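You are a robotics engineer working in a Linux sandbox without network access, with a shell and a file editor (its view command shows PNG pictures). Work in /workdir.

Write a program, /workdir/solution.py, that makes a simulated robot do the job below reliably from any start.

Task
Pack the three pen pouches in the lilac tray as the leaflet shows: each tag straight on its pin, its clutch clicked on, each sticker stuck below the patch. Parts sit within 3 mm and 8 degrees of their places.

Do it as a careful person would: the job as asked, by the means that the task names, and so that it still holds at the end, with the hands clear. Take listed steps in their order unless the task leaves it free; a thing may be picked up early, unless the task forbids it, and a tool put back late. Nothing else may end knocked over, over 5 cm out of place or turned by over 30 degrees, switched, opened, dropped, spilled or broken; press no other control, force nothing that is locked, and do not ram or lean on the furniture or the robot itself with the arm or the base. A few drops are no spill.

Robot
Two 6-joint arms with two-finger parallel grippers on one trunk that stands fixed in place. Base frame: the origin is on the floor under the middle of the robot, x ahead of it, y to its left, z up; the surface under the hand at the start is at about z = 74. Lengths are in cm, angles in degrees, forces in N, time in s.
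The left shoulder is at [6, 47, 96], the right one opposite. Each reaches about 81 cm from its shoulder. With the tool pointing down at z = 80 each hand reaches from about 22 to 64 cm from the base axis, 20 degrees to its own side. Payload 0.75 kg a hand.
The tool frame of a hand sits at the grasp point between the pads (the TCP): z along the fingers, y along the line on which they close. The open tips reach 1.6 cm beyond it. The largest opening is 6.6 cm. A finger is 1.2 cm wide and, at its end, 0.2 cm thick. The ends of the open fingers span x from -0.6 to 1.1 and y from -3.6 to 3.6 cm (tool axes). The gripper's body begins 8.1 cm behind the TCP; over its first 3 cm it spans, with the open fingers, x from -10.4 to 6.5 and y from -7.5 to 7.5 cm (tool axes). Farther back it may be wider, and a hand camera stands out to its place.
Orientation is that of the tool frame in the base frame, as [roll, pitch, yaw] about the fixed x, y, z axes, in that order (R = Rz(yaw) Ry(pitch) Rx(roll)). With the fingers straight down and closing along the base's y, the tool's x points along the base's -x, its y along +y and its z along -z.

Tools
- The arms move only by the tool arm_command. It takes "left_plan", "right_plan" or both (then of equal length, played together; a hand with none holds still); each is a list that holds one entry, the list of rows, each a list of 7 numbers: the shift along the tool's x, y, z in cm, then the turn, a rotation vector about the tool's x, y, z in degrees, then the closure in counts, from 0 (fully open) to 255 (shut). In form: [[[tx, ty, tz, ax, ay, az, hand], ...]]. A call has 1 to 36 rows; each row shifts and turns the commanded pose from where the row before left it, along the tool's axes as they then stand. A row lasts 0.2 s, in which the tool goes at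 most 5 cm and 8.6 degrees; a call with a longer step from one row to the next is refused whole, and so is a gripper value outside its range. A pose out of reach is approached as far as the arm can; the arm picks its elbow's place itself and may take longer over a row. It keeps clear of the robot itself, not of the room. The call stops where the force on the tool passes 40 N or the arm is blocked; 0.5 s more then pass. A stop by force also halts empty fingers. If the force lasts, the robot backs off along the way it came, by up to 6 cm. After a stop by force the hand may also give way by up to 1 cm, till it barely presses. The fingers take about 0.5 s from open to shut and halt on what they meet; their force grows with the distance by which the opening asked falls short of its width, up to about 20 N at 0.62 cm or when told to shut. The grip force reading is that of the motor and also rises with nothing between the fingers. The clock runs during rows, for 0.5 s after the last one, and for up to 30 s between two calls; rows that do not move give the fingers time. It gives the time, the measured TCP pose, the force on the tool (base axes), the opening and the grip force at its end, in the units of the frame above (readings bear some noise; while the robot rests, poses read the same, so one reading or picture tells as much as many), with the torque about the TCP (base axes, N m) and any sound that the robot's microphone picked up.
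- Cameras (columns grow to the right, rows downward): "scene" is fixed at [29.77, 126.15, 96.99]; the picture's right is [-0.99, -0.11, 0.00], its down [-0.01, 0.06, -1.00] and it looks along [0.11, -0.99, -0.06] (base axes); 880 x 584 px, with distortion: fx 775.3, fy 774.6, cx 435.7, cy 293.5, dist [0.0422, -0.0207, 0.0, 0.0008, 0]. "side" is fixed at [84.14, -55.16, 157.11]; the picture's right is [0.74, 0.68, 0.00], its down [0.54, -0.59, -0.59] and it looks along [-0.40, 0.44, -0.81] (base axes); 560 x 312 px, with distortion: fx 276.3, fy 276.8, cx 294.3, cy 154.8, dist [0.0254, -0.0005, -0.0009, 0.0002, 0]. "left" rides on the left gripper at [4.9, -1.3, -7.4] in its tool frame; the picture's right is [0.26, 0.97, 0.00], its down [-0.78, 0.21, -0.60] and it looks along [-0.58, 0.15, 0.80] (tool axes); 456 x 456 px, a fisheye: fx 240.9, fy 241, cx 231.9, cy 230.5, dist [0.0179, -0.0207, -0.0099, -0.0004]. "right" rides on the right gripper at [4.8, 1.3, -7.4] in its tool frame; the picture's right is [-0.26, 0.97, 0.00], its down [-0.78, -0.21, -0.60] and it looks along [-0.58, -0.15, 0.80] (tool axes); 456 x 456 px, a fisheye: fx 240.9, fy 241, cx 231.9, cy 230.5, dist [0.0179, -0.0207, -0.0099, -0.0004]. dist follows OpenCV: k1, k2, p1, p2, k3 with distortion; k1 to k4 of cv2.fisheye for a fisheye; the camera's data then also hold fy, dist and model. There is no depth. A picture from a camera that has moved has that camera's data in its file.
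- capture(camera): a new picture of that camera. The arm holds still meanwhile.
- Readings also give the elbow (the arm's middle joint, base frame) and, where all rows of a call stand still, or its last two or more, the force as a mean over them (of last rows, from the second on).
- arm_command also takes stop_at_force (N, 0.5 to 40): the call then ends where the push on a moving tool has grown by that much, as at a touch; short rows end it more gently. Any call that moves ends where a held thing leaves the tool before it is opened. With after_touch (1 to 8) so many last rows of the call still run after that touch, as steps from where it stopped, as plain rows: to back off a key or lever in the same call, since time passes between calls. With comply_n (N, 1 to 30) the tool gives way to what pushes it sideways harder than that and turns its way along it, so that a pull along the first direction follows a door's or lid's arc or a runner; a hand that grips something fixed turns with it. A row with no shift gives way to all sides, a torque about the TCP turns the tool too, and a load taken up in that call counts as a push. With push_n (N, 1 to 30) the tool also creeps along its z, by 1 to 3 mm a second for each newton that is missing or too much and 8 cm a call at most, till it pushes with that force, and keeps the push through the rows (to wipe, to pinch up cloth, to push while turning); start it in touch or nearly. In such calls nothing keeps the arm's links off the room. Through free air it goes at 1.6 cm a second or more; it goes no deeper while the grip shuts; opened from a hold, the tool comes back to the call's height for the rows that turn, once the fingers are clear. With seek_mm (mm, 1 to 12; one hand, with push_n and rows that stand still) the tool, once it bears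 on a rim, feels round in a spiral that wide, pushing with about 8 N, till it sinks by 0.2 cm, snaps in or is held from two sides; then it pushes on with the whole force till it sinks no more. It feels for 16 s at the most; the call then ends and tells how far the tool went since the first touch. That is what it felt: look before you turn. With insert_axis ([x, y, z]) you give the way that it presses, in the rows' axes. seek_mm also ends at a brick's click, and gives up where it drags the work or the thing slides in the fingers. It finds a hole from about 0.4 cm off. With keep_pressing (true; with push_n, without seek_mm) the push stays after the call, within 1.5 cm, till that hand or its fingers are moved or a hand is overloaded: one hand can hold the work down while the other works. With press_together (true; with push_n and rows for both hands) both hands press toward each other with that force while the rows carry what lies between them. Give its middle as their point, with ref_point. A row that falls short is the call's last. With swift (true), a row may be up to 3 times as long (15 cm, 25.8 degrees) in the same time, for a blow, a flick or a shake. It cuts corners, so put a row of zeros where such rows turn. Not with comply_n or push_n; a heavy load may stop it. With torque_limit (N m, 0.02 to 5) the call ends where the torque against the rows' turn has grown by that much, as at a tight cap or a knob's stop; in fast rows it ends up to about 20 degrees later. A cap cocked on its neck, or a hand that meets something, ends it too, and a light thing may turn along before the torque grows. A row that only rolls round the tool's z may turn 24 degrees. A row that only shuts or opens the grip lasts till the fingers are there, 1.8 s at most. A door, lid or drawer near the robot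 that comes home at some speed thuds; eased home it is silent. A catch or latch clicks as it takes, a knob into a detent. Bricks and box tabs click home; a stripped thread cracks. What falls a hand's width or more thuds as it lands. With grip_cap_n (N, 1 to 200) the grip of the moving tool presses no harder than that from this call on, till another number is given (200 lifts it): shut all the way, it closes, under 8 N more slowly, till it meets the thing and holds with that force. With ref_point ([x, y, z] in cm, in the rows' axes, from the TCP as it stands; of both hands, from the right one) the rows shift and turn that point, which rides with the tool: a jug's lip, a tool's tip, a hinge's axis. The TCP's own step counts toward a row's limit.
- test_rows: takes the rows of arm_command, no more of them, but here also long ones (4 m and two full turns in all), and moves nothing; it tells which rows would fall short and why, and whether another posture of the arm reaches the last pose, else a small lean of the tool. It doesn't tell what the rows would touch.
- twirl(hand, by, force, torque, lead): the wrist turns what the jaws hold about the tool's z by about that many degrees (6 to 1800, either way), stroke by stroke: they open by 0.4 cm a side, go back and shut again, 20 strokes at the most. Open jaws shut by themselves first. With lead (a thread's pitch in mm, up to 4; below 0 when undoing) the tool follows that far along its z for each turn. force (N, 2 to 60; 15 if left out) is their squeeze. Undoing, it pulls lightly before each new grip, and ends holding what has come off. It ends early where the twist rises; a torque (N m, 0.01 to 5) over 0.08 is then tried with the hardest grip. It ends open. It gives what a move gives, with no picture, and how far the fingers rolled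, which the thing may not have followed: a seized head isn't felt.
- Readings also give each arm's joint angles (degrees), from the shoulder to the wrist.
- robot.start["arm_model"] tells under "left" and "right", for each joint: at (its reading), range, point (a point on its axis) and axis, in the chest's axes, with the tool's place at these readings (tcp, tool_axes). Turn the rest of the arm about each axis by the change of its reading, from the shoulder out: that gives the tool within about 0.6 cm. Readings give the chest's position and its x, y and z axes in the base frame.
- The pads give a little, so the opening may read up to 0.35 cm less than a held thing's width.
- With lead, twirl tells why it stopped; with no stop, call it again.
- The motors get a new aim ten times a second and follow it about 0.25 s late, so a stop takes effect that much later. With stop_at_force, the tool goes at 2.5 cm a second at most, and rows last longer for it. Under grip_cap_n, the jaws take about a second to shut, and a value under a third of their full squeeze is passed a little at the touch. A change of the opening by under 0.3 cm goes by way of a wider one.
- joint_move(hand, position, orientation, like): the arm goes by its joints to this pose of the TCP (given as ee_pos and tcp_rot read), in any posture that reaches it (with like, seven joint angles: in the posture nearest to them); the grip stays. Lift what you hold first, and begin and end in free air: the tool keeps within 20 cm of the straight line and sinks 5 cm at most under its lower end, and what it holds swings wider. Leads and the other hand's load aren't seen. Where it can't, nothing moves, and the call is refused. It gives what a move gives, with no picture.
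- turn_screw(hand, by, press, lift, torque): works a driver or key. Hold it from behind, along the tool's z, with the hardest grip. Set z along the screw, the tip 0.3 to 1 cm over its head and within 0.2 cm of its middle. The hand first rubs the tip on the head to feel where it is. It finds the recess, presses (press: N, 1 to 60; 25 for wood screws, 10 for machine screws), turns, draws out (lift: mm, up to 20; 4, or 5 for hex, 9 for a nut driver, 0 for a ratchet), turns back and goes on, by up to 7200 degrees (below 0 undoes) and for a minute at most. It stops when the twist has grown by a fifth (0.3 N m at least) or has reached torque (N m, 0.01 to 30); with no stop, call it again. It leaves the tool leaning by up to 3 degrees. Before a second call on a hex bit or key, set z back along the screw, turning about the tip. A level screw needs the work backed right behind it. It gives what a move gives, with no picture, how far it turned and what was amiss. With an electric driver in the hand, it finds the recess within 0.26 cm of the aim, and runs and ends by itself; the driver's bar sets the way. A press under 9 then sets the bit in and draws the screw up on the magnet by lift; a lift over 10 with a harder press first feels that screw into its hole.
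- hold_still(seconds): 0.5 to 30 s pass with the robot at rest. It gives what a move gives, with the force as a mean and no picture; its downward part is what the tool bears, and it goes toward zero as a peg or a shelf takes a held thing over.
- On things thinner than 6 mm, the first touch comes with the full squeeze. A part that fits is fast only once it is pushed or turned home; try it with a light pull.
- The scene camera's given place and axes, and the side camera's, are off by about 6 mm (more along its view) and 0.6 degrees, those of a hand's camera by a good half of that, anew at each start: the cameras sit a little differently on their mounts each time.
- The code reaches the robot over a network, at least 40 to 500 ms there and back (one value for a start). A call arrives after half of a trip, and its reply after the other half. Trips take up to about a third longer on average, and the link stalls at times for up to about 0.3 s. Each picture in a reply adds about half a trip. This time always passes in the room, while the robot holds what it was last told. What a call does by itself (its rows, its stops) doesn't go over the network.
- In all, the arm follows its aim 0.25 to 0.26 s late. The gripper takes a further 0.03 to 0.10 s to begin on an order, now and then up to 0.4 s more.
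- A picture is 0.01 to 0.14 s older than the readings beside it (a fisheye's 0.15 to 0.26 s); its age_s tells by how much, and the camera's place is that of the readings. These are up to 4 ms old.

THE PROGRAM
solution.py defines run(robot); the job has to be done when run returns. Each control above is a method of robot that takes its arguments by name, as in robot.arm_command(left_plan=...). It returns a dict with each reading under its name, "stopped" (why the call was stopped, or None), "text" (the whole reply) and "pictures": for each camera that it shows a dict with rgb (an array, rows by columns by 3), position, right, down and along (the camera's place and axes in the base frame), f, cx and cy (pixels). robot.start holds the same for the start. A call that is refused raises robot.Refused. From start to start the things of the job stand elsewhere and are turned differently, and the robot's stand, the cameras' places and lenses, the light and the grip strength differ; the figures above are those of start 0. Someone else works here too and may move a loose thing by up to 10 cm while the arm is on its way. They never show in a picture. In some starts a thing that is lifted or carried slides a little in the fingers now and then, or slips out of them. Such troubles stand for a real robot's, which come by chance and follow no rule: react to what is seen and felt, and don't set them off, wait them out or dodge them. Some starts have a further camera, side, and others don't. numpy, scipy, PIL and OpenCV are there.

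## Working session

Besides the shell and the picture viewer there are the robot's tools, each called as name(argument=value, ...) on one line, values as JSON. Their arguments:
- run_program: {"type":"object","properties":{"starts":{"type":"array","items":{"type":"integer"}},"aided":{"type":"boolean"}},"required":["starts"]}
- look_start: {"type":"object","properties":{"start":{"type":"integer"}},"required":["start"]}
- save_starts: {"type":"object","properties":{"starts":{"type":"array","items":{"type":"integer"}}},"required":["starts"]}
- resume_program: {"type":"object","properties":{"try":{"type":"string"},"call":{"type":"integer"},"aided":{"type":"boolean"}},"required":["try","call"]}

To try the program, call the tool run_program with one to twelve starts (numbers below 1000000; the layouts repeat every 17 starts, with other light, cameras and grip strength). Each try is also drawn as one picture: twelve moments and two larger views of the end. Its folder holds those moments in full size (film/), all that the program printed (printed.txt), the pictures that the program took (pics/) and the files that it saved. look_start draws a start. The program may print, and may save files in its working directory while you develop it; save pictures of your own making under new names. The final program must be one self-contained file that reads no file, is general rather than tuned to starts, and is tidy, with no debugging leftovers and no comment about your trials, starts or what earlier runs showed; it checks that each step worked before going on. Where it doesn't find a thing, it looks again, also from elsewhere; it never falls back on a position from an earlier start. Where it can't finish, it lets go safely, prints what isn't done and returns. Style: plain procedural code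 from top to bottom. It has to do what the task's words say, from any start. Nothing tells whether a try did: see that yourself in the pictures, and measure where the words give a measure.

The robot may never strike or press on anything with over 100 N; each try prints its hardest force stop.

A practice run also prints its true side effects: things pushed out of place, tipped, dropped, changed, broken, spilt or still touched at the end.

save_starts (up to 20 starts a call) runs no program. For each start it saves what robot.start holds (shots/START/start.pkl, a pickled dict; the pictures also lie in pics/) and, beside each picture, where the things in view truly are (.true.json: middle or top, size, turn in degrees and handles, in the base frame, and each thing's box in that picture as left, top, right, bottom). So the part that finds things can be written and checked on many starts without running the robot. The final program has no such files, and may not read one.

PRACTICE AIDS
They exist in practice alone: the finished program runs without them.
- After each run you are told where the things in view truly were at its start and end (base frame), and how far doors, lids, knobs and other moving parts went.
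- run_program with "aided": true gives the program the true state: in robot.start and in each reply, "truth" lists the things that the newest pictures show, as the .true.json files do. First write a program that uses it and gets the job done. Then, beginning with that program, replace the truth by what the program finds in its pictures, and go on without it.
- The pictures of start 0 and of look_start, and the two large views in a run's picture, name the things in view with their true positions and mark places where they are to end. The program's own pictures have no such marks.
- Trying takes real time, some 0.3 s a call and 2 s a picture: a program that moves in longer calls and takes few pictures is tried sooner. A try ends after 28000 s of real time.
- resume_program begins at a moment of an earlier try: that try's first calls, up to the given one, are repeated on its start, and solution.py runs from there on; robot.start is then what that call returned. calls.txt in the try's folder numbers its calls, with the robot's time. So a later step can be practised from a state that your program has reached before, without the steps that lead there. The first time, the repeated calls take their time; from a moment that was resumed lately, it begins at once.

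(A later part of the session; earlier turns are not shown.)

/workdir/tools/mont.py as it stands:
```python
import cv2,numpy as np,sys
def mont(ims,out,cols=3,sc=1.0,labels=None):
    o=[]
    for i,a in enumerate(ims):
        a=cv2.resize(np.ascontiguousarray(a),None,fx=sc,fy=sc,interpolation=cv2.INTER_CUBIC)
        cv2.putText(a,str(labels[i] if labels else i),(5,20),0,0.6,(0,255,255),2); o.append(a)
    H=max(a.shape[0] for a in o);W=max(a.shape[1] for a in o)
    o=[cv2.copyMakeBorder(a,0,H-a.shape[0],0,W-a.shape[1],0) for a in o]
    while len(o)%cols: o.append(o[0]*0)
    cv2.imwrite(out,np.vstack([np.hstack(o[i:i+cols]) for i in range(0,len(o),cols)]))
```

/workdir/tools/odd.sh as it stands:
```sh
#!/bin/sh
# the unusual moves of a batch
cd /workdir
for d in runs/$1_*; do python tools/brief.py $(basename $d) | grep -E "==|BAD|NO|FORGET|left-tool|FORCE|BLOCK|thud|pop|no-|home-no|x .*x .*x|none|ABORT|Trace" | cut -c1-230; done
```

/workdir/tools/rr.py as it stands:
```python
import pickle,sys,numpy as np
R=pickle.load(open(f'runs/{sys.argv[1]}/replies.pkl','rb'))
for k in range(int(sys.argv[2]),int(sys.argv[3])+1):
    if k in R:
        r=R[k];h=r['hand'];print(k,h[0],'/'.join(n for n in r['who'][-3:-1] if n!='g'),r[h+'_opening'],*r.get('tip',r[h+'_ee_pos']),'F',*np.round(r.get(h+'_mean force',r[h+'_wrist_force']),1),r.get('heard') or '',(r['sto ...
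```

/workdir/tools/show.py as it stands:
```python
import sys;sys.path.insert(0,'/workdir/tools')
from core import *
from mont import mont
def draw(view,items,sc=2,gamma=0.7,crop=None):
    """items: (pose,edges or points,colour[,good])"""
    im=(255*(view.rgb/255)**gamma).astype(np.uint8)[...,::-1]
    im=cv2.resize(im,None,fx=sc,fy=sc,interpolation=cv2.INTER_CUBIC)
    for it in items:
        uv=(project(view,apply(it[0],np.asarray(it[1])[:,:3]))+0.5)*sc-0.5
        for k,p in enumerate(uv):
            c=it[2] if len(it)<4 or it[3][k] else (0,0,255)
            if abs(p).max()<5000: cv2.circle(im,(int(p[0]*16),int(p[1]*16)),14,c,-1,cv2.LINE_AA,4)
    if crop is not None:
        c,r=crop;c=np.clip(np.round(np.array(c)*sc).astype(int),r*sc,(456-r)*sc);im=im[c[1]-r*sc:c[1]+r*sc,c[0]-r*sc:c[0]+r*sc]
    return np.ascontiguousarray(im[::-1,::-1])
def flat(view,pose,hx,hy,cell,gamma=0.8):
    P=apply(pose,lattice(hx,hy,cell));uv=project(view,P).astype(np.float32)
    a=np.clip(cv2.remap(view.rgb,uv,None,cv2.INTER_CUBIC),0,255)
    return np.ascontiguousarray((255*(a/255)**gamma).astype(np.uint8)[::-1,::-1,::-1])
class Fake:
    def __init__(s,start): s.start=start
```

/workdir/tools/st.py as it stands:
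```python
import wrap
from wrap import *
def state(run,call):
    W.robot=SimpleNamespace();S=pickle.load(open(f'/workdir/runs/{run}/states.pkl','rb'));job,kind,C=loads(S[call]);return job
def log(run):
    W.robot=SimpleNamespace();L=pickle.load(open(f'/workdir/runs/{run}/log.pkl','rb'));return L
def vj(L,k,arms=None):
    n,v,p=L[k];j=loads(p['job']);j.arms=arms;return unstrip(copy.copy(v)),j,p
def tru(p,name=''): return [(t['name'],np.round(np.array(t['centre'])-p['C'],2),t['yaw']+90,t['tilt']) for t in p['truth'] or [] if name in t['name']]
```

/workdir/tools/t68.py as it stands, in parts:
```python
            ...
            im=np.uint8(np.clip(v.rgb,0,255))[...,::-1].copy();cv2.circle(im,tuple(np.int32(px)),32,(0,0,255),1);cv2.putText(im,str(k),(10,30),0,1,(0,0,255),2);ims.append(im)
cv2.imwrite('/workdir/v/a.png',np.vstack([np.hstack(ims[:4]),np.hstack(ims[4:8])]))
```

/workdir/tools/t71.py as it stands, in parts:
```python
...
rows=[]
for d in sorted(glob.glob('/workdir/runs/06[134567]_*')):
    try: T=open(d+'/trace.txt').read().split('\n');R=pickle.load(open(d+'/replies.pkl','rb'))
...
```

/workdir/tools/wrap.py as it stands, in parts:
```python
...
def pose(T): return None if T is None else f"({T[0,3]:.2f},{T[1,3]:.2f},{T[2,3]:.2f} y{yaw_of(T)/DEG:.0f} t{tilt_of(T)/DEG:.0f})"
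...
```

run_program(starts=[40101,40102,40103,40104,40105,40106,40107,40108,40109,40110,40111,40112], aided=true)

```text
start 40101: the program ran to its end; ended at 1330 s after 524 calls; force stops 0; side effects: none; picture: runs/069_start40101/film.png
truly, at the start (base frame, cm): black pen pouch middle [36.8, 32.8, 76.1], turned 65.0 degrees; small hang tag middle [35.9, -31.5, 76.2], turned -87.0 degrees; domed sticker middle [35.9, -46.1, 76.3], turned -90.0 degrees; blue pen pouch middle [44.6, 7.4, 77.0], turned -92.0 degrees; small hang tag middle [42.5, -31.5, 76.2], turned -94.0 degrees; domed sticker middle [42.5, -46.1, 76.3], turned -90.0 degrees; red pen pouch middle [49.2, 19.5, 77.0], turned 81.0 degrees; small hang tag middle [49.1, -31.5, 76.2], turned -88.0 degrees; domed sticker middle [49.1, -46.1, 76.3], turned -90.0 degrees; pin clutch middle [57.3, -41.7, 74.6], turned -97.0 degrees; pin clutch middle [52.0, -38.9, 75.5], turned 124.0 degrees; pin clutch middle [60.0, -31.7, 74.6], turned -132.0 degrees; lilac packing tray middle [43.3, -12.5, 75.7], turned -90.0 degrees; green work board middle [42.5, -12.5, 75.0], turned -90.0 degrees
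truly, at the end (base frame, cm): black pen pouch middle [43.6, -4.4, 77.4], turned -90.0 degrees; small hang tag middle [48.5, -12.3, 78.6], turned -90.0 degrees; domed sticker middle [38.5, -20.5, 78.7], turned -90.0 degrees; blue pen pouch middle [43.5, -12.4, 77.4], turned -90.0 degrees; small hang tag middle [48.6, -4.4, 78.6], turned -91.0 degrees; domed sticker middle [38.4, -12.4, 78.6], turned -91.0 degrees; red pen pouch middle [43.5, -20.5, 77.4], turned -90.0 degrees; small hang tag middle [48.5, -20.4, 78.6], turned -90.0 degrees; domed sticker middle [38.5, -4.4, 78.6], turned -90.0 degrees; pin clutch middle [49.8, -12.4, 79.3], turned -52.0 degrees; pin clutch middle [49.8, -4.4, 79.3], turned 155.0 degrees; pin clutch middle [49.8, -20.5, 79.3], turned -88.0 degrees; green work board middle [42.5, -12.5, 75.0], turned -90.0 degrees
calls 524 views 83 real 1041 cpu 37 home 12

start 40102: the program ran to its end; ended at 1360 s after 636 calls; force stops 0; side effects: none; picture: runs/069_start40102/film.png
truly, at the start (base frame, cm): black pen pouch middle [36.1, 18.1, 77.0], turned -174.0 degrees; small hang tag middle [35.9, -31.5, 76.2], turned -87.0 degrees; domed sticker middle [35.9, -46.1, 76.3], turned -90.0 degrees; blue pen pouch middle [42.5, 5.5, 77.0], turned -91.0 degrees; small hang tag middle [42.5, -31.5, 76.2], turned -94.0 degrees; domed sticker middle [42.5, -46.1, 76.3], turned -90.0 degrees; red pen pouch middle [47.4, 28.1, 76.8], turned -12.0 degrees; small hang tag middle [49.1, -31.5, 76.2], turned -88.0 degrees; domed sticker middle [49.1, -46.1, 76.3], turned -90.0 degrees; pin clutch middle [58.1, -17.5, 74.6], turned -150.0 degrees; pin clutch middle [31.1, -57.0, 74.6], turned -156.0 degrees; pin clutch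 middle [51.0, -26.9, 75.5], turned -92.0 degrees; lilac packing tray middle [43.3, -12.5, 75.7], turned -90.0 degrees; green work board middle [42.5, -12.5, 75.0], turned -90.0 degrees
truly, at the end (base frame, cm): black pen pouch middle [43.5, -4.5, 77.4], turned -90.0 degrees; small hang tag middle [48.5, -4.6, 78.6], turned -86.0 degrees; domed sticker middle [38.4, -20.4, 78.6], turned -90.0 degrees; blue pen pouch middle [43.5, -12.4, 77.4], turned -90.0 degrees; small hang tag middle [48.5, -12.4, 78.6], turned -94.0 degrees; domed sticker middle [38.3, -4.6, 78.6], turned -89.0 degrees; red pen pouch middle [43.5, -20.4, 77.4], turned -90.0 degrees; small hang tag middle [48.5, -20.5, 78.6], turned -89.0 degrees; domed sticker middle [38.2, -12.3, 78.6], turned -90.0 degrees; pin clutch middle [49.8, -12.4, 79.3], turned -105.0 degrees; pin clutch middle [49.8, -20.4, 79.3], turned 158.0 degrees; pin clutch middle [49.8, -4.5, 79.3], turned -121.0 degrees; green work board middle [42.5, -12.5, 75.0], turned -90.0 degrees; lilac packing tray middle [43.4, -12.5, 75.7], turned -90.0 degrees
calls 636 views 103 real 1091 cpu 59 home 12

start 40103: the program ran to its end; ended at 1069 s after 519 calls; force stops 0; side effects: none; picture: runs/069_start40103/film.png
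truly, at the start (base frame, cm): black pen pouch middle [42.1, 14.0, 77.0], turned -88.0 degrees; small hang tag middle [35.9, -31.5, 76.2], turned -87.0 degrees; domed sticker middle [35.9, -46.1, 76.3], turned -90.0 degrees; blue pen pouch middle [42.5, 5.5, 77.0], turned -91.0 degrees; small hang tag middle [42.5, -31.5, 76.2], turned -94.0 degrees; domed sticker middle [42.5, -46.1, 76.3], turned -90.0 degrees; red pen pouch middle [47.0, 30.0, 76.1], turned -83.0 degrees; small hang tag middle [49.1, -31.5, 76.2], turned -88.0 degrees; domed sticker middle [49.1, -46.1, 76.3], turned -90.0 degrees; pin clutch middle [45.8, -39.8, 75.5], turned 151.0 degrees; pin clutch middle [31.9, -47.5, 75.5], turned 128.0 degrees; pin clutch middle [59.0, -52.7, 74.6], turned -105.0 degrees; lilac packing tray middle [43.3, -12.5, 75.7], turned -90.0 degrees; green work board middle [42.5, -12.5, 75.0], turned -90.0 degrees
truly, at the end (base frame, cm): black pen pouch middle [43.6, -4.5, 77.4], turned -91.0 degrees; small hang tag middle [48.4, -12.3, 78.6], turned -91.0 degrees; domed sticker middle [38.5, -20.4, 78.6], turned -90.0 degrees; blue pen pouch middle [43.5, -12.4, 77.4], turned -90.0 degrees; small hang tag middle [48.5, -4.7, 78.6], turned -87.0 degrees; domed sticker middle [38.4, -12.5, 78.6], turned -90.0 degrees; red pen pouch middle [43.6, -20.6, 77.4], turned -90.0 degrees; small hang tag middle [48.5, -20.5, 78.6], turned -93.0 degrees; domed sticker middle [38.5, -4.3, 78.6], turned -90.0 degrees; pin clutch middle [49.8, -12.4, 79.3], turned -180.0 degrees; pin clutch middle [49.8, -20.6, 79.3], turned 144.0 degrees; pin clutch middle [49.8, -4.5, 79.3], turned -60.0 degrees; green work board middle [42.5, -12.5, 75.0], turned -90.0 degrees; lilac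 packing tray middle [43.4, -12.5, 75.7], turned -90.0 degrees
calls 519 views 84 real 899 cpu 36 home 12

start 40104: the program ran to its end; ended at 1431 s after 591 calls; force stops 0; side effects: none; picture: runs/069_start40104/film.png
truly, at the start (base frame, cm): black pen pouch middle [51.7, 15.5, 77.0], turned -107.0 degrees; small hang tag middle [40.9, -31.5, 76.2], turned -87.0 degrees; domed sticker middle [40.9, -46.1, 76.3], turned -90.0 degrees; blue pen pouch middle [47.5, 5.5, 77.0], turned -91.0 degrees; small hang tag middle [47.5, -31.5, 76.2], turned -94.0 degrees; domed sticker middle [47.5, -46.1, 76.3], turned -90.0 degrees; red pen pouch middle [48.4, 28.0, 76.8], turned 67.0 degrees; small hang tag middle [54.1, -31.5, 76.2], turned -88.0 degrees; domed sticker middle [54.1, -46.1, 76.3], turned -90.0 degrees; pin clutch middle [31.5, -35.4, 74.6], turned 151.0 degrees; pin clutch middle [69.4, -32.6, 74.6], turned -175.0 degrees; pin clutch middle [33.7, -17.0, 74.6], turned 4.0 degrees; lilac packing tray middle [48.3, -12.5, 75.7], turned -90.0 degrees; green work board middle [47.5, -12.5, 75.0], turned -90.0 degrees
truly, at the end (base frame, cm): black pen pouch middle [48.5, -4.6, 77.4], turned -90.0 degrees; small hang tag middle [53.4, -12.7, 78.6], turned -88.0 degrees; domed sticker middle [43.4, -20.6, 78.6], turned -90.0 degrees; blue pen pouch middle [48.5, -12.6, 77.4], turned -90.0 degrees; small hang tag middle [53.5, -4.7, 78.6], turned -87.0 degrees; domed sticker middle [43.3, -12.6, 78.6], turned -89.0 degrees; red pen pouch middle [48.6, -20.6, 77.4], turned -90.0 degrees; small hang tag middle [53.5, -20.8, 78.6], turned -86.0 degrees; domed sticker middle [43.5, -4.5, 78.6], turned -90.0 degrees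; pin clutch middle [54.7, -12.6, 79.3], turned 120.0 degrees; pin clutch middle [54.8, -20.6, 79.3], turned -84.0 degrees; pin clutch middle [54.8, -4.7, 79.3], turned 34.0 degrees
calls 591 views 90 real 1094 cpu 45 home 12

start 40105: the program ran to its end; ended at 1352 s after 563 calls; force stops 0; side effects: none; picture: runs/069_start40105/film.png
truly, at the start (base frame, cm): black pen pouch middle [42.0, 28.5, 77.0], turned 94.0 degrees; small hang tag middle [45.9, -16.5, 76.2], turned -87.0 degrees; domed sticker middle [45.9, -31.1, 76.3], turned -90.0 degrees; blue pen pouch middle [64.9, 27.9, 76.9], turned -78.0 degrees; small hang tag middle [52.5, -16.5, 76.2], turned -94.0 degrees; domed sticker middle [52.5, -31.1, 76.3], turned -90.0 degrees; red pen pouch middle [51.1, 45.1, 76.1], turned -84.0 degrees; small hang tag middle [59.1, -16.5, 76.2], turned -88.0 degrees; domed sticker middle [59.1, -31.1, 76.3], turned -90.0 degrees; pin clutch middle [46.0, -40.8, 74.6], turned 0.0 degrees; pin clutch middle [34.7, -7.5, 74.6], turned 30.0 degrees; pin clutch middle [62.8, -22.6, 75.5], turned -77.0 degrees; lilac packing tray middle [53.3, 2.5, 75.7], turned -90.0 degrees; green work board middle [52.5, 2.5, 75.0], turned -90.0 degrees
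truly, at the end (base frame, cm): black pen pouch middle [53.5, 10.6, 77.4], turned -90.0 degrees; small hang tag middle [58.4, -5.6, 78.6], turned -85.0 degrees; domed sticker middle [48.3, -5.5, 78.6], turned -90.0 degrees; blue pen pouch middle [53.4, 2.5, 77.4], turned -91.0 degrees; small hang tag middle [58.4, 10.7, 78.6], turned -91.0 degrees; domed sticker middle [48.5, 2.6, 78.6], turned -92.0 degrees; red pen pouch middle [53.4, -5.5, 77.4], turned -90.0 degrees; small hang tag middle [58.4, 2.4, 78.6], turned -91.0 degrees; domed sticker middle [48.2, 10.6, 78.6], turned -90.0 degrees; pin clutch middle [59.7, -5.5, 79.3], turned 119.0 degrees; pin clutch middle [59.8, 10.7, 79.3], turned 46.0 degrees; pin clutch middle [59.7, 2.4, 79.3], turned -33.0 degrees
calls 563 views 83 real 1115 cpu 39 home 12

start 40106: the program ran to its end; ended at 1227 s after 544 calls; force stops 0; side effects: none; picture: runs/069_start40106/film.png
truly, at the start (base frame, cm): black pen pouch middle [47.1, 24.0, 77.0], turned -88.0 degrees; small hang tag middle [40.9, -21.5, 76.2], turned -87.0 degrees; domed sticker middle [40.9, -36.1, 76.3], turned -90.0 degrees; blue pen pouch middle [47.5, 15.5, 77.0], turned -91.0 degrees; small hang tag middle [47.5, -21.5, 76.2], turned -94.0 degrees; domed sticker middle [47.5, -36.1, 76.3], turned -90.0 degrees; red pen pouch middle [40.0, 35.4, 77.0], turned 101.0 degrees; small hang tag middle [54.1, -21.5, 76.2], turned -88.0 degrees; domed sticker middle [54.1, -36.1, 76.3], turned -90.0 degrees; pin clutch middle [32.5, 11.2, 74.6], turned -103.0 degrees; pin clutch middle [35.7, -26.0, 75.5], turned 54.0 degrees
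truly, at the end (base frame, cm): black pen pouch middle [48.6, 5.3, 77.4], turned -90.0 degrees; small hang tag middle [53.4, -10.6, 78.6], turned -88.0 degrees; domed sticker middle [43.4, -10.5, 78.6], turned -90.0 degrees; blue pen pouch middle [48.6, -2.4, 77.4], turned -90.0 degrees; small hang tag middle [53.5, -2.4, 78.6], turned -90.0 degrees; domed sticker middle [43.4, -2.3, 78.6], turned -90.0 degrees; red pen pouch middle [48.5, -10.5, 77.4], turned -91.0 degrees; small hang tag middle [53.5, 5.3, 78.6], turned -88.0 degrees; domed sticker middle [43.5, 5.3, 78.6], turned -90.0 degrees; pin clutch middle [54.8, 5.3, 79.3], turned -132.0 degrees; pin clutch middle [54.7, -10.5, 79.3], turned 54.0 degrees; pin clutch middle [54.8, -2.4, 79.3], turned 123.0 degrees
calls 544 views 80 real 1010 cpu 34 home 12

start 40107: the program ran to its end; ended at 1480 s after 609 calls; force stops 0; side effects: none; picture: runs/069_start40107/film.png
truly, at the start (base frame, cm): black pen pouch middle [49.5, 26.7, 77.0], turned 90.0 degrees; small hang tag middle [45.9, -21.5, 76.2], turned -87.0 degrees; domed sticker middle [45.9, -36.1, 76.3], turned -90.0 degrees; blue pen pouch middle [52.5, 15.5, 77.0], turned -91.0 degrees; small hang tag middle [52.5, -21.5, 76.2], turned -94.0 degrees; domed sticker middle [52.5, -36.1, 76.3], turned -90.0 degrees; red pen pouch middle [58.0, 35.5, 77.0], turned 96.0 degrees; small hang tag middle [59.1, -21.5, 76.2], turned -88.0 degrees; domed sticker middle [59.1, -36.1, 76.3], turned -90.0 degrees; pin clutch middle [37.0, -36.5, 74.6], turned -52.0 degrees; pin clutch middle [67.0, -16.2, 74.6], turned -14.0 degrees; pin clutch middle [48.3, -42.3, 74.6], turned -123.0 degrees; lilac packing tray middle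 [53.3, -2.5, 75.7], turned -90.0 degrees; green work board middle [52.5, -2.5, 75.0], turned -90.0 degrees
truly, at the end (base frame, cm): black pen pouch middle [53.5, 5.7, 77.4], turned -90.0 degrees; small hang tag middle [58.4, -10.6, 78.6], turned -86.0 degrees; domed sticker middle [48.4, -2.3, 78.6], turned -90.0 degrees; blue pen pouch middle [53.6, -2.3, 77.4], turned -90.0 degrees; small hang tag middle [58.4, 5.7, 78.6], turned -91.0 degrees; domed sticker middle [48.3, -10.3, 78.6], turned -90.0 degrees; red pen pouch middle [53.5, -10.5, 77.4], turned -90.0 degrees; small hang tag middle [58.5, -2.3, 78.6], turned -86.0 degrees; domed sticker middle [48.4, 5.9, 78.6], turned -90.0 degrees; pin clutch middle [59.8, -2.3, 79.3], turned -127.0 degrees; pin clutch middle [59.7, 5.6, 79.3], turned -14.0 degrees; pin clutch middle [59.7, -10.5, 79.3], turned -153.0 degrees
calls 609 views 87 real 1131 cpu 43 home 12

start 40108: the program ran to its end; ended at 1502 s after 558 calls; force stops 0; side effects: none; picture: runs/069_start40108/film.png
truly, at the start (base frame, cm): black pen pouch middle [32.4, 28.8, 77.0], turned -86.0 degrees; small hang tag middle [35.9, -16.5, 76.2], turned -87.0 degrees; domed sticker middle [35.9, -31.1, 76.3], turned -90.0 degrees; blue pen pouch middle [42.5, 20.5, 77.0], turned -91.0 degrees; small hang tag middle [42.5, -16.5, 76.2], turned -94.0 degrees; domed sticker middle [42.5, -31.1, 76.3], turned -90.0 degrees; red pen pouch middle [52.5, 35.9, 77.0], turned -96.0 degrees; small hang tag middle [49.1, -16.5, 76.2], turned -88.0 degrees; domed sticker middle [49.1, -31.1, 76.3], turned -90.0 degrees; pin clutch middle [50.9, -39.6, 74.6], turned -82.0 degrees; pin clutch middle [33.2, -45.7, 74.6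], turned 136.0 degrees; pin clutch middle [27.8, -5.6, 74.6], turned 76.0 degrees; lilac packing tray middle [43.3, 2.5, 75.7], turned -90.0 degrees; green work board middle [42.5, 2.5, 75.0], turned -90.0 degrees
truly, at the end (base frame, cm): black pen pouch middle [43.5, 10.7, 77.4], turned -90.0 degrees; small hang tag middle [48.5, -5.3, 78.6], turned -87.0 degrees; domed sticker middle [38.4, -5.2, 78.6], turned -90.0 degrees; blue pen pouch middle [43.4, 2.8, 77.4], turned -90.0 degrees; small hang tag middle [48.4, 2.8, 78.6], turned -87.0 degrees; domed sticker middle [38.4, 3.0, 78.6], turned -90.0 degrees; red pen pouch middle [43.6, -5.2, 77.4], turned -90.0 degrees; small hang tag middle [48.4, 10.7, 78.6], turned -89.0 degrees; domed sticker middle [38.5, 10.8, 78.6], turned -90.0 degrees; pin clutch middle [49.7, 2.8, 79.3], turned -85.0 degrees; pin clutch middle [49.7, 10.8, 79.3], turned -73.0 degrees; pin clutch middle [49.8, -5.2, 79.3], turned -39.0 degrees
calls 558 views 87 real 1136 cpu 67 home 12

start 40109: the program ran to its end; ended at 1194 s after 569 calls; force stops 0; side effects: none; picture: runs/069_start40109/film.png
truly, at the start (base frame, cm): black pen pouch middle [43.1, 10.0, 77.0], turned 85.0 degrees; small hang tag middle [40.9, -36.5, 76.2], turned -87.0 degrees; domed sticker middle [40.9, -51.1, 76.3], turned -90.0 degrees; blue pen pouch middle [47.5, 0.5, 77.0], turned -91.0 degrees; small hang tag middle [47.5, -36.5, 76.2], turned -94.0 degrees; domed sticker middle [47.5, -51.1, 76.3], turned -90.0 degrees; red pen pouch middle [48.2, 24.5, 76.7], turned -149.0 degrees; small hang tag middle [54.1, -36.5, 76.2], turned -88.0 degrees; domed sticker middle [54.1, -51.1, 76.3], turned -90.0 degrees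; pin clutch middle [30.5, -27.3, 74.6], turned 178.0 degrees; pin clutch middle [35.0, -62.3, 74.6], turned -118.0 degrees; pin clutch middle [69.0, -30.7, 74.6], turned -177.0 degrees; lilac packing tray middle [48.3, -17.5, 75.7], turned -90.0 degrees; green work board middle [47.5, -17.5, 75.0], turned -90.0 degrees
truly, at the end (base frame, cm): black pen pouch middle [48.6, -9.5, 77.4], turned -90.0 degrees; small hang tag middle [53.4, -25.4, 78.6], turned -91.0 degrees; domed sticker middle [43.5, -17.4, 78.7], turned -91.0 degrees; blue pen pouch middle [48.6, -17.5, 77.4], turned -91.0 degrees; small hang tag middle [53.5, -9.6, 78.6], turned -89.0 degrees; domed sticker middle [43.4, -25.4, 78.6], turned -88.0 degrees; red pen pouch middle [48.5, -25.5, 77.4], turned -89.0 degrees; small hang tag middle [53.5, -17.5, 78.6], turned -91.0 degrees; domed sticker middle [43.3, -9.5, 78.6], turned -91.0 degrees; pin clutch middle [54.8, -17.5, 79.3], turned 177.0 degrees; pin clutch middle [54.7, -25.4, 79.3], turned -163.0 degrees; pin clutch middle [54.8, -9.5, 79.3], turned -132.0 degrees; green work board middle [47.5, -17.5, 75.0], turned -90.0 degrees; lilac packing tray middle [48.4, -17.4, 75.7], turned -90.0 degrees
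calls 569 views 96 real 1027 cpu 55 home 12

start 40110: the program ran to its end; ended at 1031 s after 486 calls; force stops 0; side effects: none; picture: runs/069_start40110/film.png
truly, at the start (base frame, cm): black pen pouch middle [42.1, 19.0, 77.0], turned -88.0 degrees; small hang tag middle [35.9, -26.5, 76.2], turned -87.0 degrees; domed sticker middle [35.9, -41.1, 76.3], turned -90.0 degrees; blue pen pouch middle [42.5, 10.5, 77.0], turned -91.0 degrees; small hang tag middle [42.5, -26.5, 76.2], turned -94.0 degrees; domed sticker middle [42.5, -41.1, 76.3], turned -90.0 degrees; red pen pouch middle [46.1, 40.5, 76.1], turned -88.0 degrees; small hang tag middle [49.1, -26.5, 76.2], turned -88.0 degrees; domed sticker middle [49.1, -41.1, 76.3], turned -90.0 degrees; pin clutch middle [63.4, -45.3, 74.6], turned -66.0 degrees; pin clutch middle [57.6, -29.7, 74.6], turned -91.0 degrees; pin clutch middle [29.7, -27.2, 74.6], turned -85.0 degrees; lilac packing tray middle [43.3, -7.5, 75.7], turned -90.0 degrees; green work board middle [42.5, -7.5, 75.0], turned -90.0 degrees
truly, at the end (base frame, cm): black pen pouch middle [43.4, 0.8, 77.4], turned -90.0 degrees; small hang tag middle [48.3, -15.3, 78.6], turned -88.0 degrees; domed sticker middle [38.2, -15.2, 78.6], turned -91.0 degrees; blue pen pouch middle [43.4, -7.2, 77.4], turned -90.0 degrees; small hang tag middle [48.3, 0.8, 78.6], turned -89.0 degrees; domed sticker middle [38.3, -7.1, 78.6], turned -92.0 degrees; red pen pouch middle [43.3, -15.3, 77.4], turned -90.0 degrees; small hang tag middle [48.3, -7.3, 78.6], turned -86.0 degrees; domed sticker middle [38.3, 0.8, 78.6], turned -91.0 degrees; pin clutch middle [49.7, -7.2, 79.3], turned -20.0 degrees; pin clutch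 middle [49.6, 0.8, 79.3], turned -61.0 degrees; pin clutch middle [49.6, -15.3, 79.3], turned -39.0 degrees
calls 486 views 78 real 857 cpu 33 home 12

start 40111: the program ran to its end; ended at 1115 s after 482 calls; force stops 0; side effects: none; picture: runs/069_start40111/film.png
truly, at the start (base frame, cm): black pen pouch middle [47.1, 24.0, 77.0], turned -88.0 degrees; small hang tag middle [40.9, -21.5, 76.2], turned -87.0 degrees; domed sticker middle [40.9, -36.1, 76.3], turned -90.0 degrees; blue pen pouch middle [47.5, 15.5, 77.0], turned -91.0 degrees; small hang tag middle [47.5, -21.5, 76.2], turned -94.0 degrees; domed sticker middle [47.5, -36.1, 76.3], turned -90.0 degrees; red pen pouch middle [50.4, 35.6, 77.0], turned 52.0 degrees; small hang tag middle [54.1, -21.5, 76.2], turned -88.0 degrees; domed sticker middle [54.1, -36.1, 76.3], turned -90.0 degrees; pin clutch middle [59.1, -19.5, 75.5], turned -68.0 degrees; pin clutch middle [31.6, -40.9, 74.6], turned 26.0 degrees; lilac packing tray middle [48.3, -2.5, 75.7], turned -90.0 degrees; green work board middle [47.5, -2.5, 75.0], turned -90.0 degrees
truly, at the end (base frame, cm): black pen pouch middle [48.5, 5.7, 77.4], turned -90.0 degrees; small hang tag middle [53.4, -10.4, 78.6], turned -89.0 degrees; domed sticker middle [43.4, -10.5, 78.7], turned -90.0 degrees; blue pen pouch middle [48.5, -2.4, 77.4], turned -91.0 degrees; small hang tag middle [53.4, -2.5, 78.6], turned -90.0 degrees; domed sticker middle [43.3, -2.3, 78.6], turned -91.0 degrees; red pen pouch middle [48.5, -10.4, 77.4], turned -90.0 degrees; small hang tag middle [53.4, 5.7, 78.6], turned -90.0 degrees; domed sticker middle [43.4, 5.6, 78.6], turned -90.0 degrees; pin clutch middle [54.7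, -2.5, 79.3], turned -69.0 degrees; pin clutch middle [54.8, 5.7, 79.3], turned -71.0 degrees; pin clutch middle [54.8, -10.4, 79.3], turned 160.0 degrees
calls 482 views 78 real 931 cpu 39 home 12

start 40112: the program ran to its end; ended at 1228 s after 484 calls; force stops 0; side effects: none; picture: runs/069_start40112/film.png
truly, at the start (base frame, cm): black pen pouch middle [42.1, 9.0, 77.0], turned -88.0 degrees; small hang tag middle [35.9, -36.5, 76.2], turned -87.0 degrees; domed sticker middle [35.9, -51.1, 76.3], turned -90.0 degrees; blue pen pouch middle [42.5, 0.5, 77.0], turned -91.0 degrees; small hang tag middle [42.5, -36.5, 76.2], turned -94.0 degrees; domed sticker middle [42.5, -51.1, 76.3], turned -90.0 degrees; red pen pouch middle [44.5, 22.5, 76.9], turned -14.0 degrees; small hang tag middle [49.1, -36.5, 76.2], turned -88.0 degrees; domed sticker middle [49.1, -51.1, 76.3], turned -90.0 degrees; pin clutch middle [54.3, -33.2, 75.5], turned 77.0 degrees; pin clutch middle [36.1, -62.7, 74.6], turned -14.0 degrees; pin clutch middle [26.7, -40.9, 74.6], turned -122.0 degrees; lilac packing tray middle [43.3, -17.5, 75.7], turned -90.0 degrees; green work board middle [42.5, -17.5, 75.0], turned -90.0 degrees; tagging leaflet middle [75.2, -6.9, 87.3], turned -97.0 degrees
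truly, at the end (base frame, cm): black pen pouch middle [43.4, -9.3, 77.4], turned -91.0 degrees; small hang tag middle [48.4, -25.2, 78.6], turned -92.0 degrees; domed sticker middle [38.3, -25.4, 78.7], turned -90.0 degrees; blue pen pouch middle [43.5, -17.4, 77.4], turned -89.0 degrees; small hang tag middle [48.4, -9.5, 78.6], turned -86.0 degrees; domed sticker middle [38.3, -17.6, 78.6], turned -90.0 degrees; red pen pouch middle [43.4, -25.3, 77.4], turned -90.0 degrees; small hang tag middle [48.4, -17.3, 78.6], turned -90.0 degrees; domed sticker middle [38.3, -9.4, 78.6], turned -88.0 degrees; pin clutch middle [49.7, -9.4, 79.3], turned 107.0 degrees; pin clutch middle [49.6, -25.3, 79.3], turned -66.0 degrees; pin clutch middle [49.7, -17.3, 79.3], turned -107.0 degrees; green work board middle [42.5, -17.5, 75.0], turned -90.0 degrees; lilac packing tray middle [43.3, -17.4, 75.7], turned -90.0 degrees
calls 484 views 81 real 1014 cpu 41 home 12
```

```bash
cd /workdir && sh tools/odd.sh 069; cd tools; python judge3.py 069; sed -i 's#06\[134567\]_#069_#' t71.py; python t71.py | head -10
```

```text
== 069_start40101
240 tag r (5,-19,-0) y50p5>red y51p5 shift(-0.0,-0.0,-0.0 y-0 t5) BAD(-.00,.18,.63 y-1 t14)
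== 069_start40102
57 pouch l (4,40,1) y78p24>stage y-0p30 !left-tool@69 FORGET [search 95: 2]
95 pouch r (-0,17,1) y-1p30>blue y-0p30 home-no PICK-NO 6.59 [search 105: 3]
416 sticker r (-7,-33,-0) y-0p5>blue y0p5 BAD(-.12,-.41,-.07 y-2 t0)
456 sticker r (-5,-0,2) y8p5>blue y10p5 BAD(-.21,-.07,-.08 y-1 t0)
== 069_start40103
309 sticker r (5,-33,-0) y-0p5>black y0p5 shift(-0.1,-0.0,-0.1 y13 t0) BAD(-.02,-.25,-.06 y0 t0)
430 sticker r (-7,-33,-0) y-0p5>red y1p5 shift(-0.2,-0.0,-0.0 y12 t0) BAD(-.28,-.39,-.02 y-2 t0)
== 069_start40104
106 pouch r (-0,18,1) y-1p40>blue y-0p40 SEEN-NO PICK-NO 6.61
108 pouch l (-1,18,1) y179p0>stage y-0p0 SEEN-NO PICK-NO 6.6
243 clutch r (21,-20,-1) y15p30>black y45p30 PICK-NO 2.73
310 clutch r (21,-20,-1) y0p30>red y45p30 FORGET SEEN-NO PICK-NO 2.7
314 clutch r (27,-19,-1) y15p45>red y90p45 x x x !snap@383
478 sticker r (-7,-33,-0) y-0p5>red y-0p5 BAD(.22,.10,-.11 y-7 t0)
== 069_start40105
283 clutch r (9,-25,-0) y-0p45>blue y45p45 x x x !snap@345
== 069_start40106
341 sticker r (5,-33,-0) y30p25>black y29p25 BAD(-.32,.12,-.01 y1 t0)
== 069_start40107
357 clutch r (-5,-39,-1) y60p20>red y46p20 PICK-NO 2.73
445 sticker r (-0,-33,-0) y-0p15>blue y-0p15 BAD(-.02,.30,-.03 y-2 t0)
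== 069_start40108
211 clutch l (-15,-8,-1) y-45p0>black y-46p0 SEEN-NO PICK-NO 2.72
215 clutch r (7,-42,-1) y90p45>black y44p45 SEEN-NO PICK-NO 2.72
== 069_start40109
111 pouch r (-3,17,1) y-0p10>red y-0p10 FORGET SEEN-NO PICK-NO 6.59
419 sticker r (-0,-33,-0) y-0p5>blue y-0p5 BAD(-.03,.37,-.06 y-1 t0)
== 069_start40110
== 069_start40111
261 clutch r (10,-17,-0) y30p30>blue y45p30 SEEN-NO PICK-NO 2.72
== 069_start40112
106 pouch r (-0,18,1) y-1p10>blue y-0p10 FORGET SEEN-NO PICK-NO 6.57
069_start40101 | pouch 2.2mm 0deg | tag 1.3mm 1deg | sticker 1.0mm 1deg
069_start40102 | pouch 1.4mm 0deg | tag 1.3mm 4deg | sticker 2.2mm 1deg
069_start40103 | pouch 2.2mm 1deg | tag 1.2mm 4deg | sticker 2.0mm 1deg
069_start40104 | pouch 2.0mm 0deg | tag 2.0mm 4deg | sticker 1.4mm 1deg
069_start40105 | pouch 1.0mm 1deg | tag 1.3mm 5deg | sticker 2.0mm 1deg
069_start40106 | pouch 2.8mm 1deg | tag 0.2mm 3deg | sticker 1.4mm 1deg
069_start40107 | pouch 2.2mm 0deg | tag 1.0mm 4deg | sticker 2.2mm 0deg
069_start40108 | pouch 1.4mm 0deg | tag 1.0mm 3deg | sticker 2.2mm 0deg
069_start40109 | pouch 2.2mm 1deg | tag 1.0mm 2deg | sticker 2.0mm 1deg
069_start40110 | pouch 2.0mm 0deg | tag 1.0mm 4deg | sticker 1.0mm 2deg
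069_start40111 | pouch 1.4mm 1deg | tag 0.2mm 1deg | sticker 1.0mm 0deg
069_start40112 | pouch 2.0mm 1deg | tag 1.4mm 5deg | sticker 1.9mm 3deg
pouch 36 mean [ 0.1   0.03 -0.11] sd [0.08 0.09 0.46] dist pct [1.41 2.24 2.24 2.83] turn [0. 1. 1. 1.]
tag 36 mean [ 0.02 -0.02  1.17] sd [0.05 0.08 2.29] dist pct [0.95 1.28 1.39 2.01] turn [2.   4.   4.95 5.  ]
sticker 36 mean [-0.03  0.02 -0.  ] sd [0.09 0.1  0.82] dist pct [1.   2.   2.24 2.24] turn [0.   1.   1.95 3.  ]
44
[-0.03  0.01 -0.05 -0.32] [0.1  0.14 0.04 1.31] [ 0.03  0.04 -0.  ] [0.07 0.07 0.08]
after lowered [-0.06 -0.03] [0.09 0.12]
[0 0 0 2 0 2 3 3 7 9 7 5 4 1 0 0 1 0 0 0]
069_start40103 430 r y1p5 False low [-0.02 -0.04  0.28] end [-0.28 -0.39] F [-1.8 -1.1  8.9] open [ 0.11  0.01 -0.01] rise [0.07 0.07 2.78]
069_start40109 419 r y-0p5 False low [-0.01  0.05 -0.06] end [-0.03  0.37] F [-3.  -1.6  8.5] open [ 0.04  0.03 -0.08] rise [0.16 0.15 2.71]
069_start40102 416 r y0p5 False low [-0.08 -0.09 -0.09] end [-0.12 -0.41] F [-3.7 -3.1  9.6] open [ 0.21 -0.06 -0.01] rise [0.07 0.11 2.61]
069_start40105 434 r y30p25 False low [ 0.27  0.25 -0.  ] end [ 0.16 -0.  ] F [0.7 1.6 8.4] open [0.   0.01 0.04] rise [-0.01 -0.19  2.35]
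069_start40103 309 r y0p5 False low [ 0.   -0.01  0.04] end [-0.02 -0.25] F [0.2 0.9 9.1] open [ 0.09  0.09 -0.05] rise [-0.02  0.    2.36]
069_start40112 352 r y-0p5 False low [0.04 0.07 0.02] end [-0.03 -0.1 ] F [-0.8 -0.2  9.1] open [ 0.12 -0.04  0.05] rise [ 0.07 -0.02  2.67]
```

```bash
cd /workdir && t(){ echo "== $1"; awk -v a=$2 -v b=$3 '$1>=a && $1<=b' runs/069_start$1/trace.txt | cut -c1-140; }; t 40102 57 135; t 40104 243 256; t 40107 357 370; t 40101 250 275
```

```text
== 40102
57 search red(4,41) blue(-1,18) black(-7,31) c(8,-14) c(15,-5) t(6,-19) s(6,-34) t(-1,-19) t(-7,-19) s(-0,-34) s(-7,-34) c(-12,-44)
57 MOVE pouch left 7 (4.17,40.70,1.36 y77 t6) y78p24 > (0.00,8.00,2.00 y0 t0) y-0p30
60  seen v27 True (4.13,40.74,1.42 y77 t7) T(4.1,40.6,0.3 y78 t6)
63  home True [0.02 0.02 0.02] 2c drag 3.1
66  reached True [ 0.06  0.   -0.13] F 0.5
68  picked (-0.04,0.00,0.28 y0 t0) 5.15
69   !! stopped in row 15 (left hand): the held thing left the tool; the commanded  None ['travel', 'go', 'follow']
72  FORGET pouch
95 search blue(-1,18) black(-7,31)
95 MOVE pouch right 3 (-0.76,17.95,1.48 y-1 t0) y-1p30 > blue y-0p30
97  seen v39 True (-0.64,17.99,1.52 y-1 t0) T(-0.8,18.0,0.5 y-1 t0)
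101  home False [0.21 0.66 0.7 ] 3c drag 5.0
101  reached False [0.21 0.66 1.7 ] F 8.0
103  picked None 6.59
105 search blue(-1,18) black(-7,31) red(4,28)
105 MOVE pouch left 7 (4.06,28.15,1.34 y45 t0) y45p30 > (0.00,8.00,2.00 y0 t0) y-0p30
108  seen v41 True (3.86,28.06,1.57 y45 t0) T(3.8,28.0,0.5 y45 t0)
111  home True [-0.03  0.09  0.12] 2c drag 3.6
113  reached True [ 0.04 -0.03  0.16] F -0.3
115  picked (-0.03,0.00,-0.14 y0 t0) 5.11
117  held v42 (-0.08,0.02,-0.02 y0 t0) (1.65,12.00,5.89 y-0 t0) T(1.6,12.0,4.7 y0 t0)
117  tray (0.04,0.02,-0.02 y0 t0)
120  home True [-0.02  0.02 -0.05] 2c drag 2.9
126  lowered True [-0.02 -0.08  0.01] [-4.17  8.96  4.23]
128 MOVE pouch right 0 (0.04,8.02,1.98 y0 t0) y0p0 > red y0p0
131  seen v43 True (0.04,7.88,2.00 y-0 t0) T(0.0,7.9,0.9 y0 t0)
133  home True [0.07 0.01 0.25] 1c drag 3.2
== 40104
243  patch (-0.20,-8.05,2.07 y-0 t0)
243  CHECK v50 tag red True (0.10,-0.04,-0.06 y2 t0) T(4.8,-8.1,2.1 y2 t0)
243 MOVE review none
243 MOVE clutch right 1 (21.01,-20.15,-1.80 y15 t0) y15p30 > black y45p30
246  seen v51 True (21.07,-20.09,-1.84 y0 t0) T(21.1,-20.1,-1.9 y-85 t0)
249  home True [-0.04 -0.02  0.01] 2c drag 3.9
251  reached True [ 0.02 -0.05  0.17] F -0.1
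254  picked None 2.73
254 MOVE clutch right 1 (-14.64,-4.41,-1.80 y15 t0) y15p20 > black y45p20
256  seen v52 True (-14.64,-4.51,-1.86 y-0 t0) T(-14.6,-4.5,-1.9 y94 t0)
== 40107
357 MOVE clutch right 2 (-5.04,-39.94,-1.80 y60 t0) y60p20 > red y46p20
359  seen v59 True (-5.01,-39.87,-1.85 y0 t0) T(-5.0,-39.8,-1.9 y-33 t0)
362  home True [-0.   -0.01  0.21] 2c drag 4.0
365  reached False [ 0.1  -0.03  0.37] F 9.8
367  picked None 2.73
367 MOVE clutch right 2 (-5.01,-39.87,-1.85 y75 t0) y75p20 > red y46p20
369  seen v60 True (-5.03,-39.92,-1.85 y0 t0) T(-5.0,-39.8,-1.9 y-33 t0)
== 40101
251  held v48 (0.03,0.01,0.10 y3 t0) (4.88,-7.85,4.71 y3 t0) T(4.9,-7.9,4.6 y3 t1)
251  patch (0.04,-8.09,2.01 y0 t0)
254  home True [-0.02  0.1   0.21] 2c drag 3.5
258  held v49 (-0.02,-0.01,-0.00 y-0 t5) (4.99,-7.90,2.97 y-0 t6) T(5.0,-7.9,2.9 y0 t6)
258  lowered True [0.05 0.2  0.86] [-1.83 -0.03  6.68]
262  patch (0.10,-8.09,2.01 y0 t0)
262  CHECK v50 tag red False (-0.00,0.18,0.63 y-1 t14) T(5.0,-7.9,2.7 y-1 t14)
262 MOVE tag right 6 (5.02,-7.90,2.74 y-1 t14) y50p13 > red y51p5
264  seen v51 True (5.01,-7.87,2.74 y-1 t14) T(5.0,-7.9,2.7 y-1 t14)
267  home True [0.04 0.01 0.15] 2c drag 3.7
274  reached True [ 0.14  0.05 -0.04] F 3.8
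```

```bash
cd /workdir/tools && cat > t73.py <<'EOF'
from st import *
from show import *
L=log('069_start40102');ims=[]
for k in range(28,42):
    v,j,p=vj(L,k);t=tru(p,'red')
    print(k,L[k][0],np.round(v.pose[:3,3]),t)
    if t and len(ims)<4 and np.linalg.norm(v.pose[:3,3]-t[0][1])<32:
        im=np.uint8(np.clip(v.rgb,0,255))[...,::-1].copy();cv2.putText(im,str(k),(10,30),0,1,(0,0,255),2);ims.append(im)
cv2.imwrite('/workdir/v/a.png',np.hstack(ims))
EOF
python t73.py; cd ..; python tools/rr.py 069_start40104 250 254
```

```text
28 search [-3. 21. 20.] [('red pen pouch', array([ 1.9, 27.4,  2. ]), 56.0, 46)]
29 search [ 2. 23. 18.] [('red pen pouch', array([ 1.9, 27.4,  2. ]), 56.0, 46)]
30 search [-12.  23.  21.] [('red pen pouch', array([ 1.9, 27.4,  2. ]), 56.0, 46)]
31 search [-13.  39.  21.] [('red pen pouch', array([ 1.9, 27.4,  2. ]), 56.0, 46)]
32 search [ 6. 39. 20.] [('red pen pouch', array([ 1.9, 27.4,  2. ]), 56.0, 46)]
33 search [ 5. -7. 19.] [('red pen pouch', array([ 1.9, 27.4,  2. ]), 56.0, 46)]
34 search [-10.  -4.  20.] [('red pen pouch', array([ 1.9, 27.4,  2. ]), 56.0, 46)]
35 search [-12. -24.  20.] [('red pen pouch', array([ 1.9, 27.4,  2. ]), 56.0, 46)]
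36 search [  6. -24.  20.] [('red pen pouch', array([ 1.9, 27.4,  2. ]), 56.0, 46)]
37 search [  6. -40.  20.] [('red pen pouch', array([ 1.9, 27.4,  2. ]), 56.0, 46)]
38 search [-13. -40.  20.] [('red pen pouch', array([ 1.9, 27.4,  2. ]), 56.0, 46)]
39 find_again [-13.  19.   7.] [('red pen pouch', array([ 1.9, 27.4,  2. ]), 56.0, 46)]
40 search [-9. 16. 17.] [('red pen pouch', array([ 3.8, 28. ,  0.5]), 45.0, 0)]
41 find_again [-2. 20.  8.] [('red pen pouch', array([ 3.8, 28. ,  0.5]), 45.0, 0)]
250 r reach_down/sink_to 2.7 21.12 -20.13 -1.43 F -13.4 -2.0 4.2  
251 r reach_down/sink_to 2.7 21.15 -20.12 -1.77 F -14.3 -2.2 3.7  
252 r pick 0.01 21.26 -20.14 -1.74 F -5.9 -0.6 2.8  
253 r pick/let_go 2.73 21.26 -20.15 -1.77 F -2.9 0.1 2.4  
254 r let_go/rise 2.73 21.54 -20.02 1.13 F 14.1 3.7 -6.5  
```

View /workdir/v/a.png

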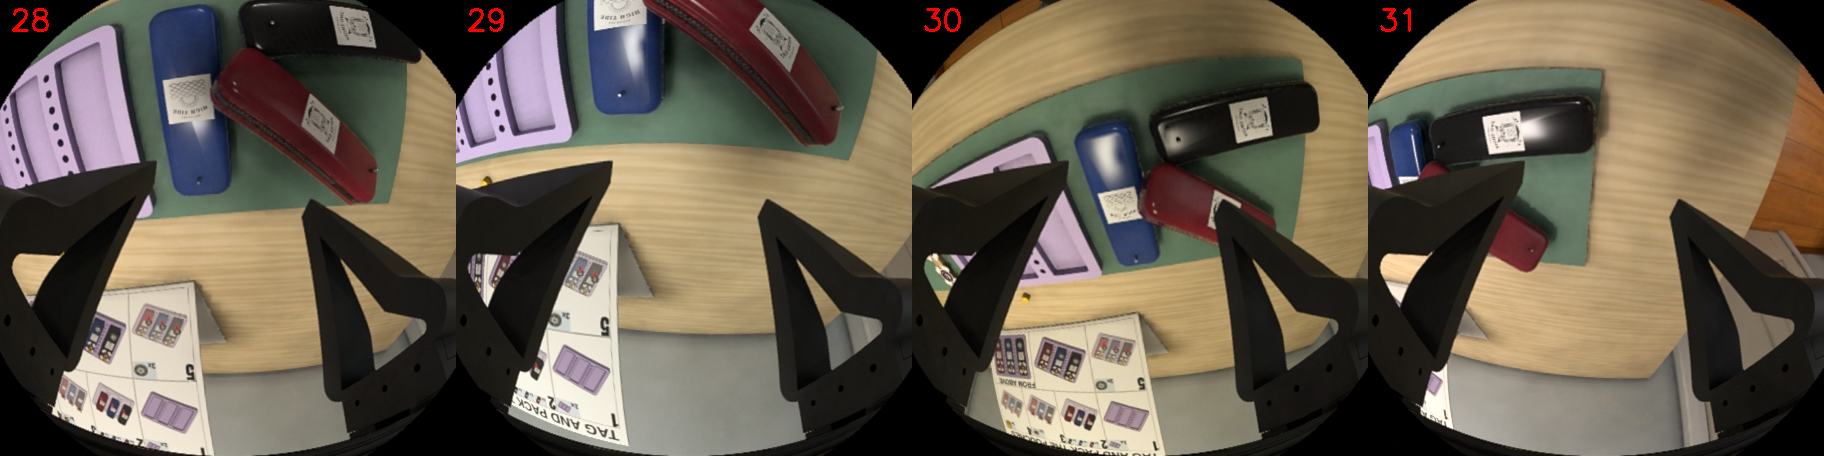

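```bash
cd /workdir; ls; cat tools/build.sh; wc -l src/*.py tools/core.py; head -30 solution.py
```

```text
pics
runs
shots
solution.py
solution_062.py
src
src_056
src_061
src_065
start0
tools
v
#!/bin/sh
cd /workdir; cat src/[0-9]*.py > tools/core.py
    21 src/00_head.py
    86 src/10_frames.py
   137 src/20_arm.py
   137 src/30_motion.py
    87 src/40_camera.py
    95 src/45_edges.py
    54 src/48_fingers.py
   168 src/49_room.py
   109 src/50_tray.py
   351 src/60_things.py
    66 src/70_kinds.py
   169 src/75_scene.py
   185 src/80_plan.py
   369 src/85_handle.py
  2034 tools/core.py
  4068 total
import sys; sys.path.insert(0,'/workdir/tools')
import wrap
def run(robot): wrap.main(robot,limit=1100)
```

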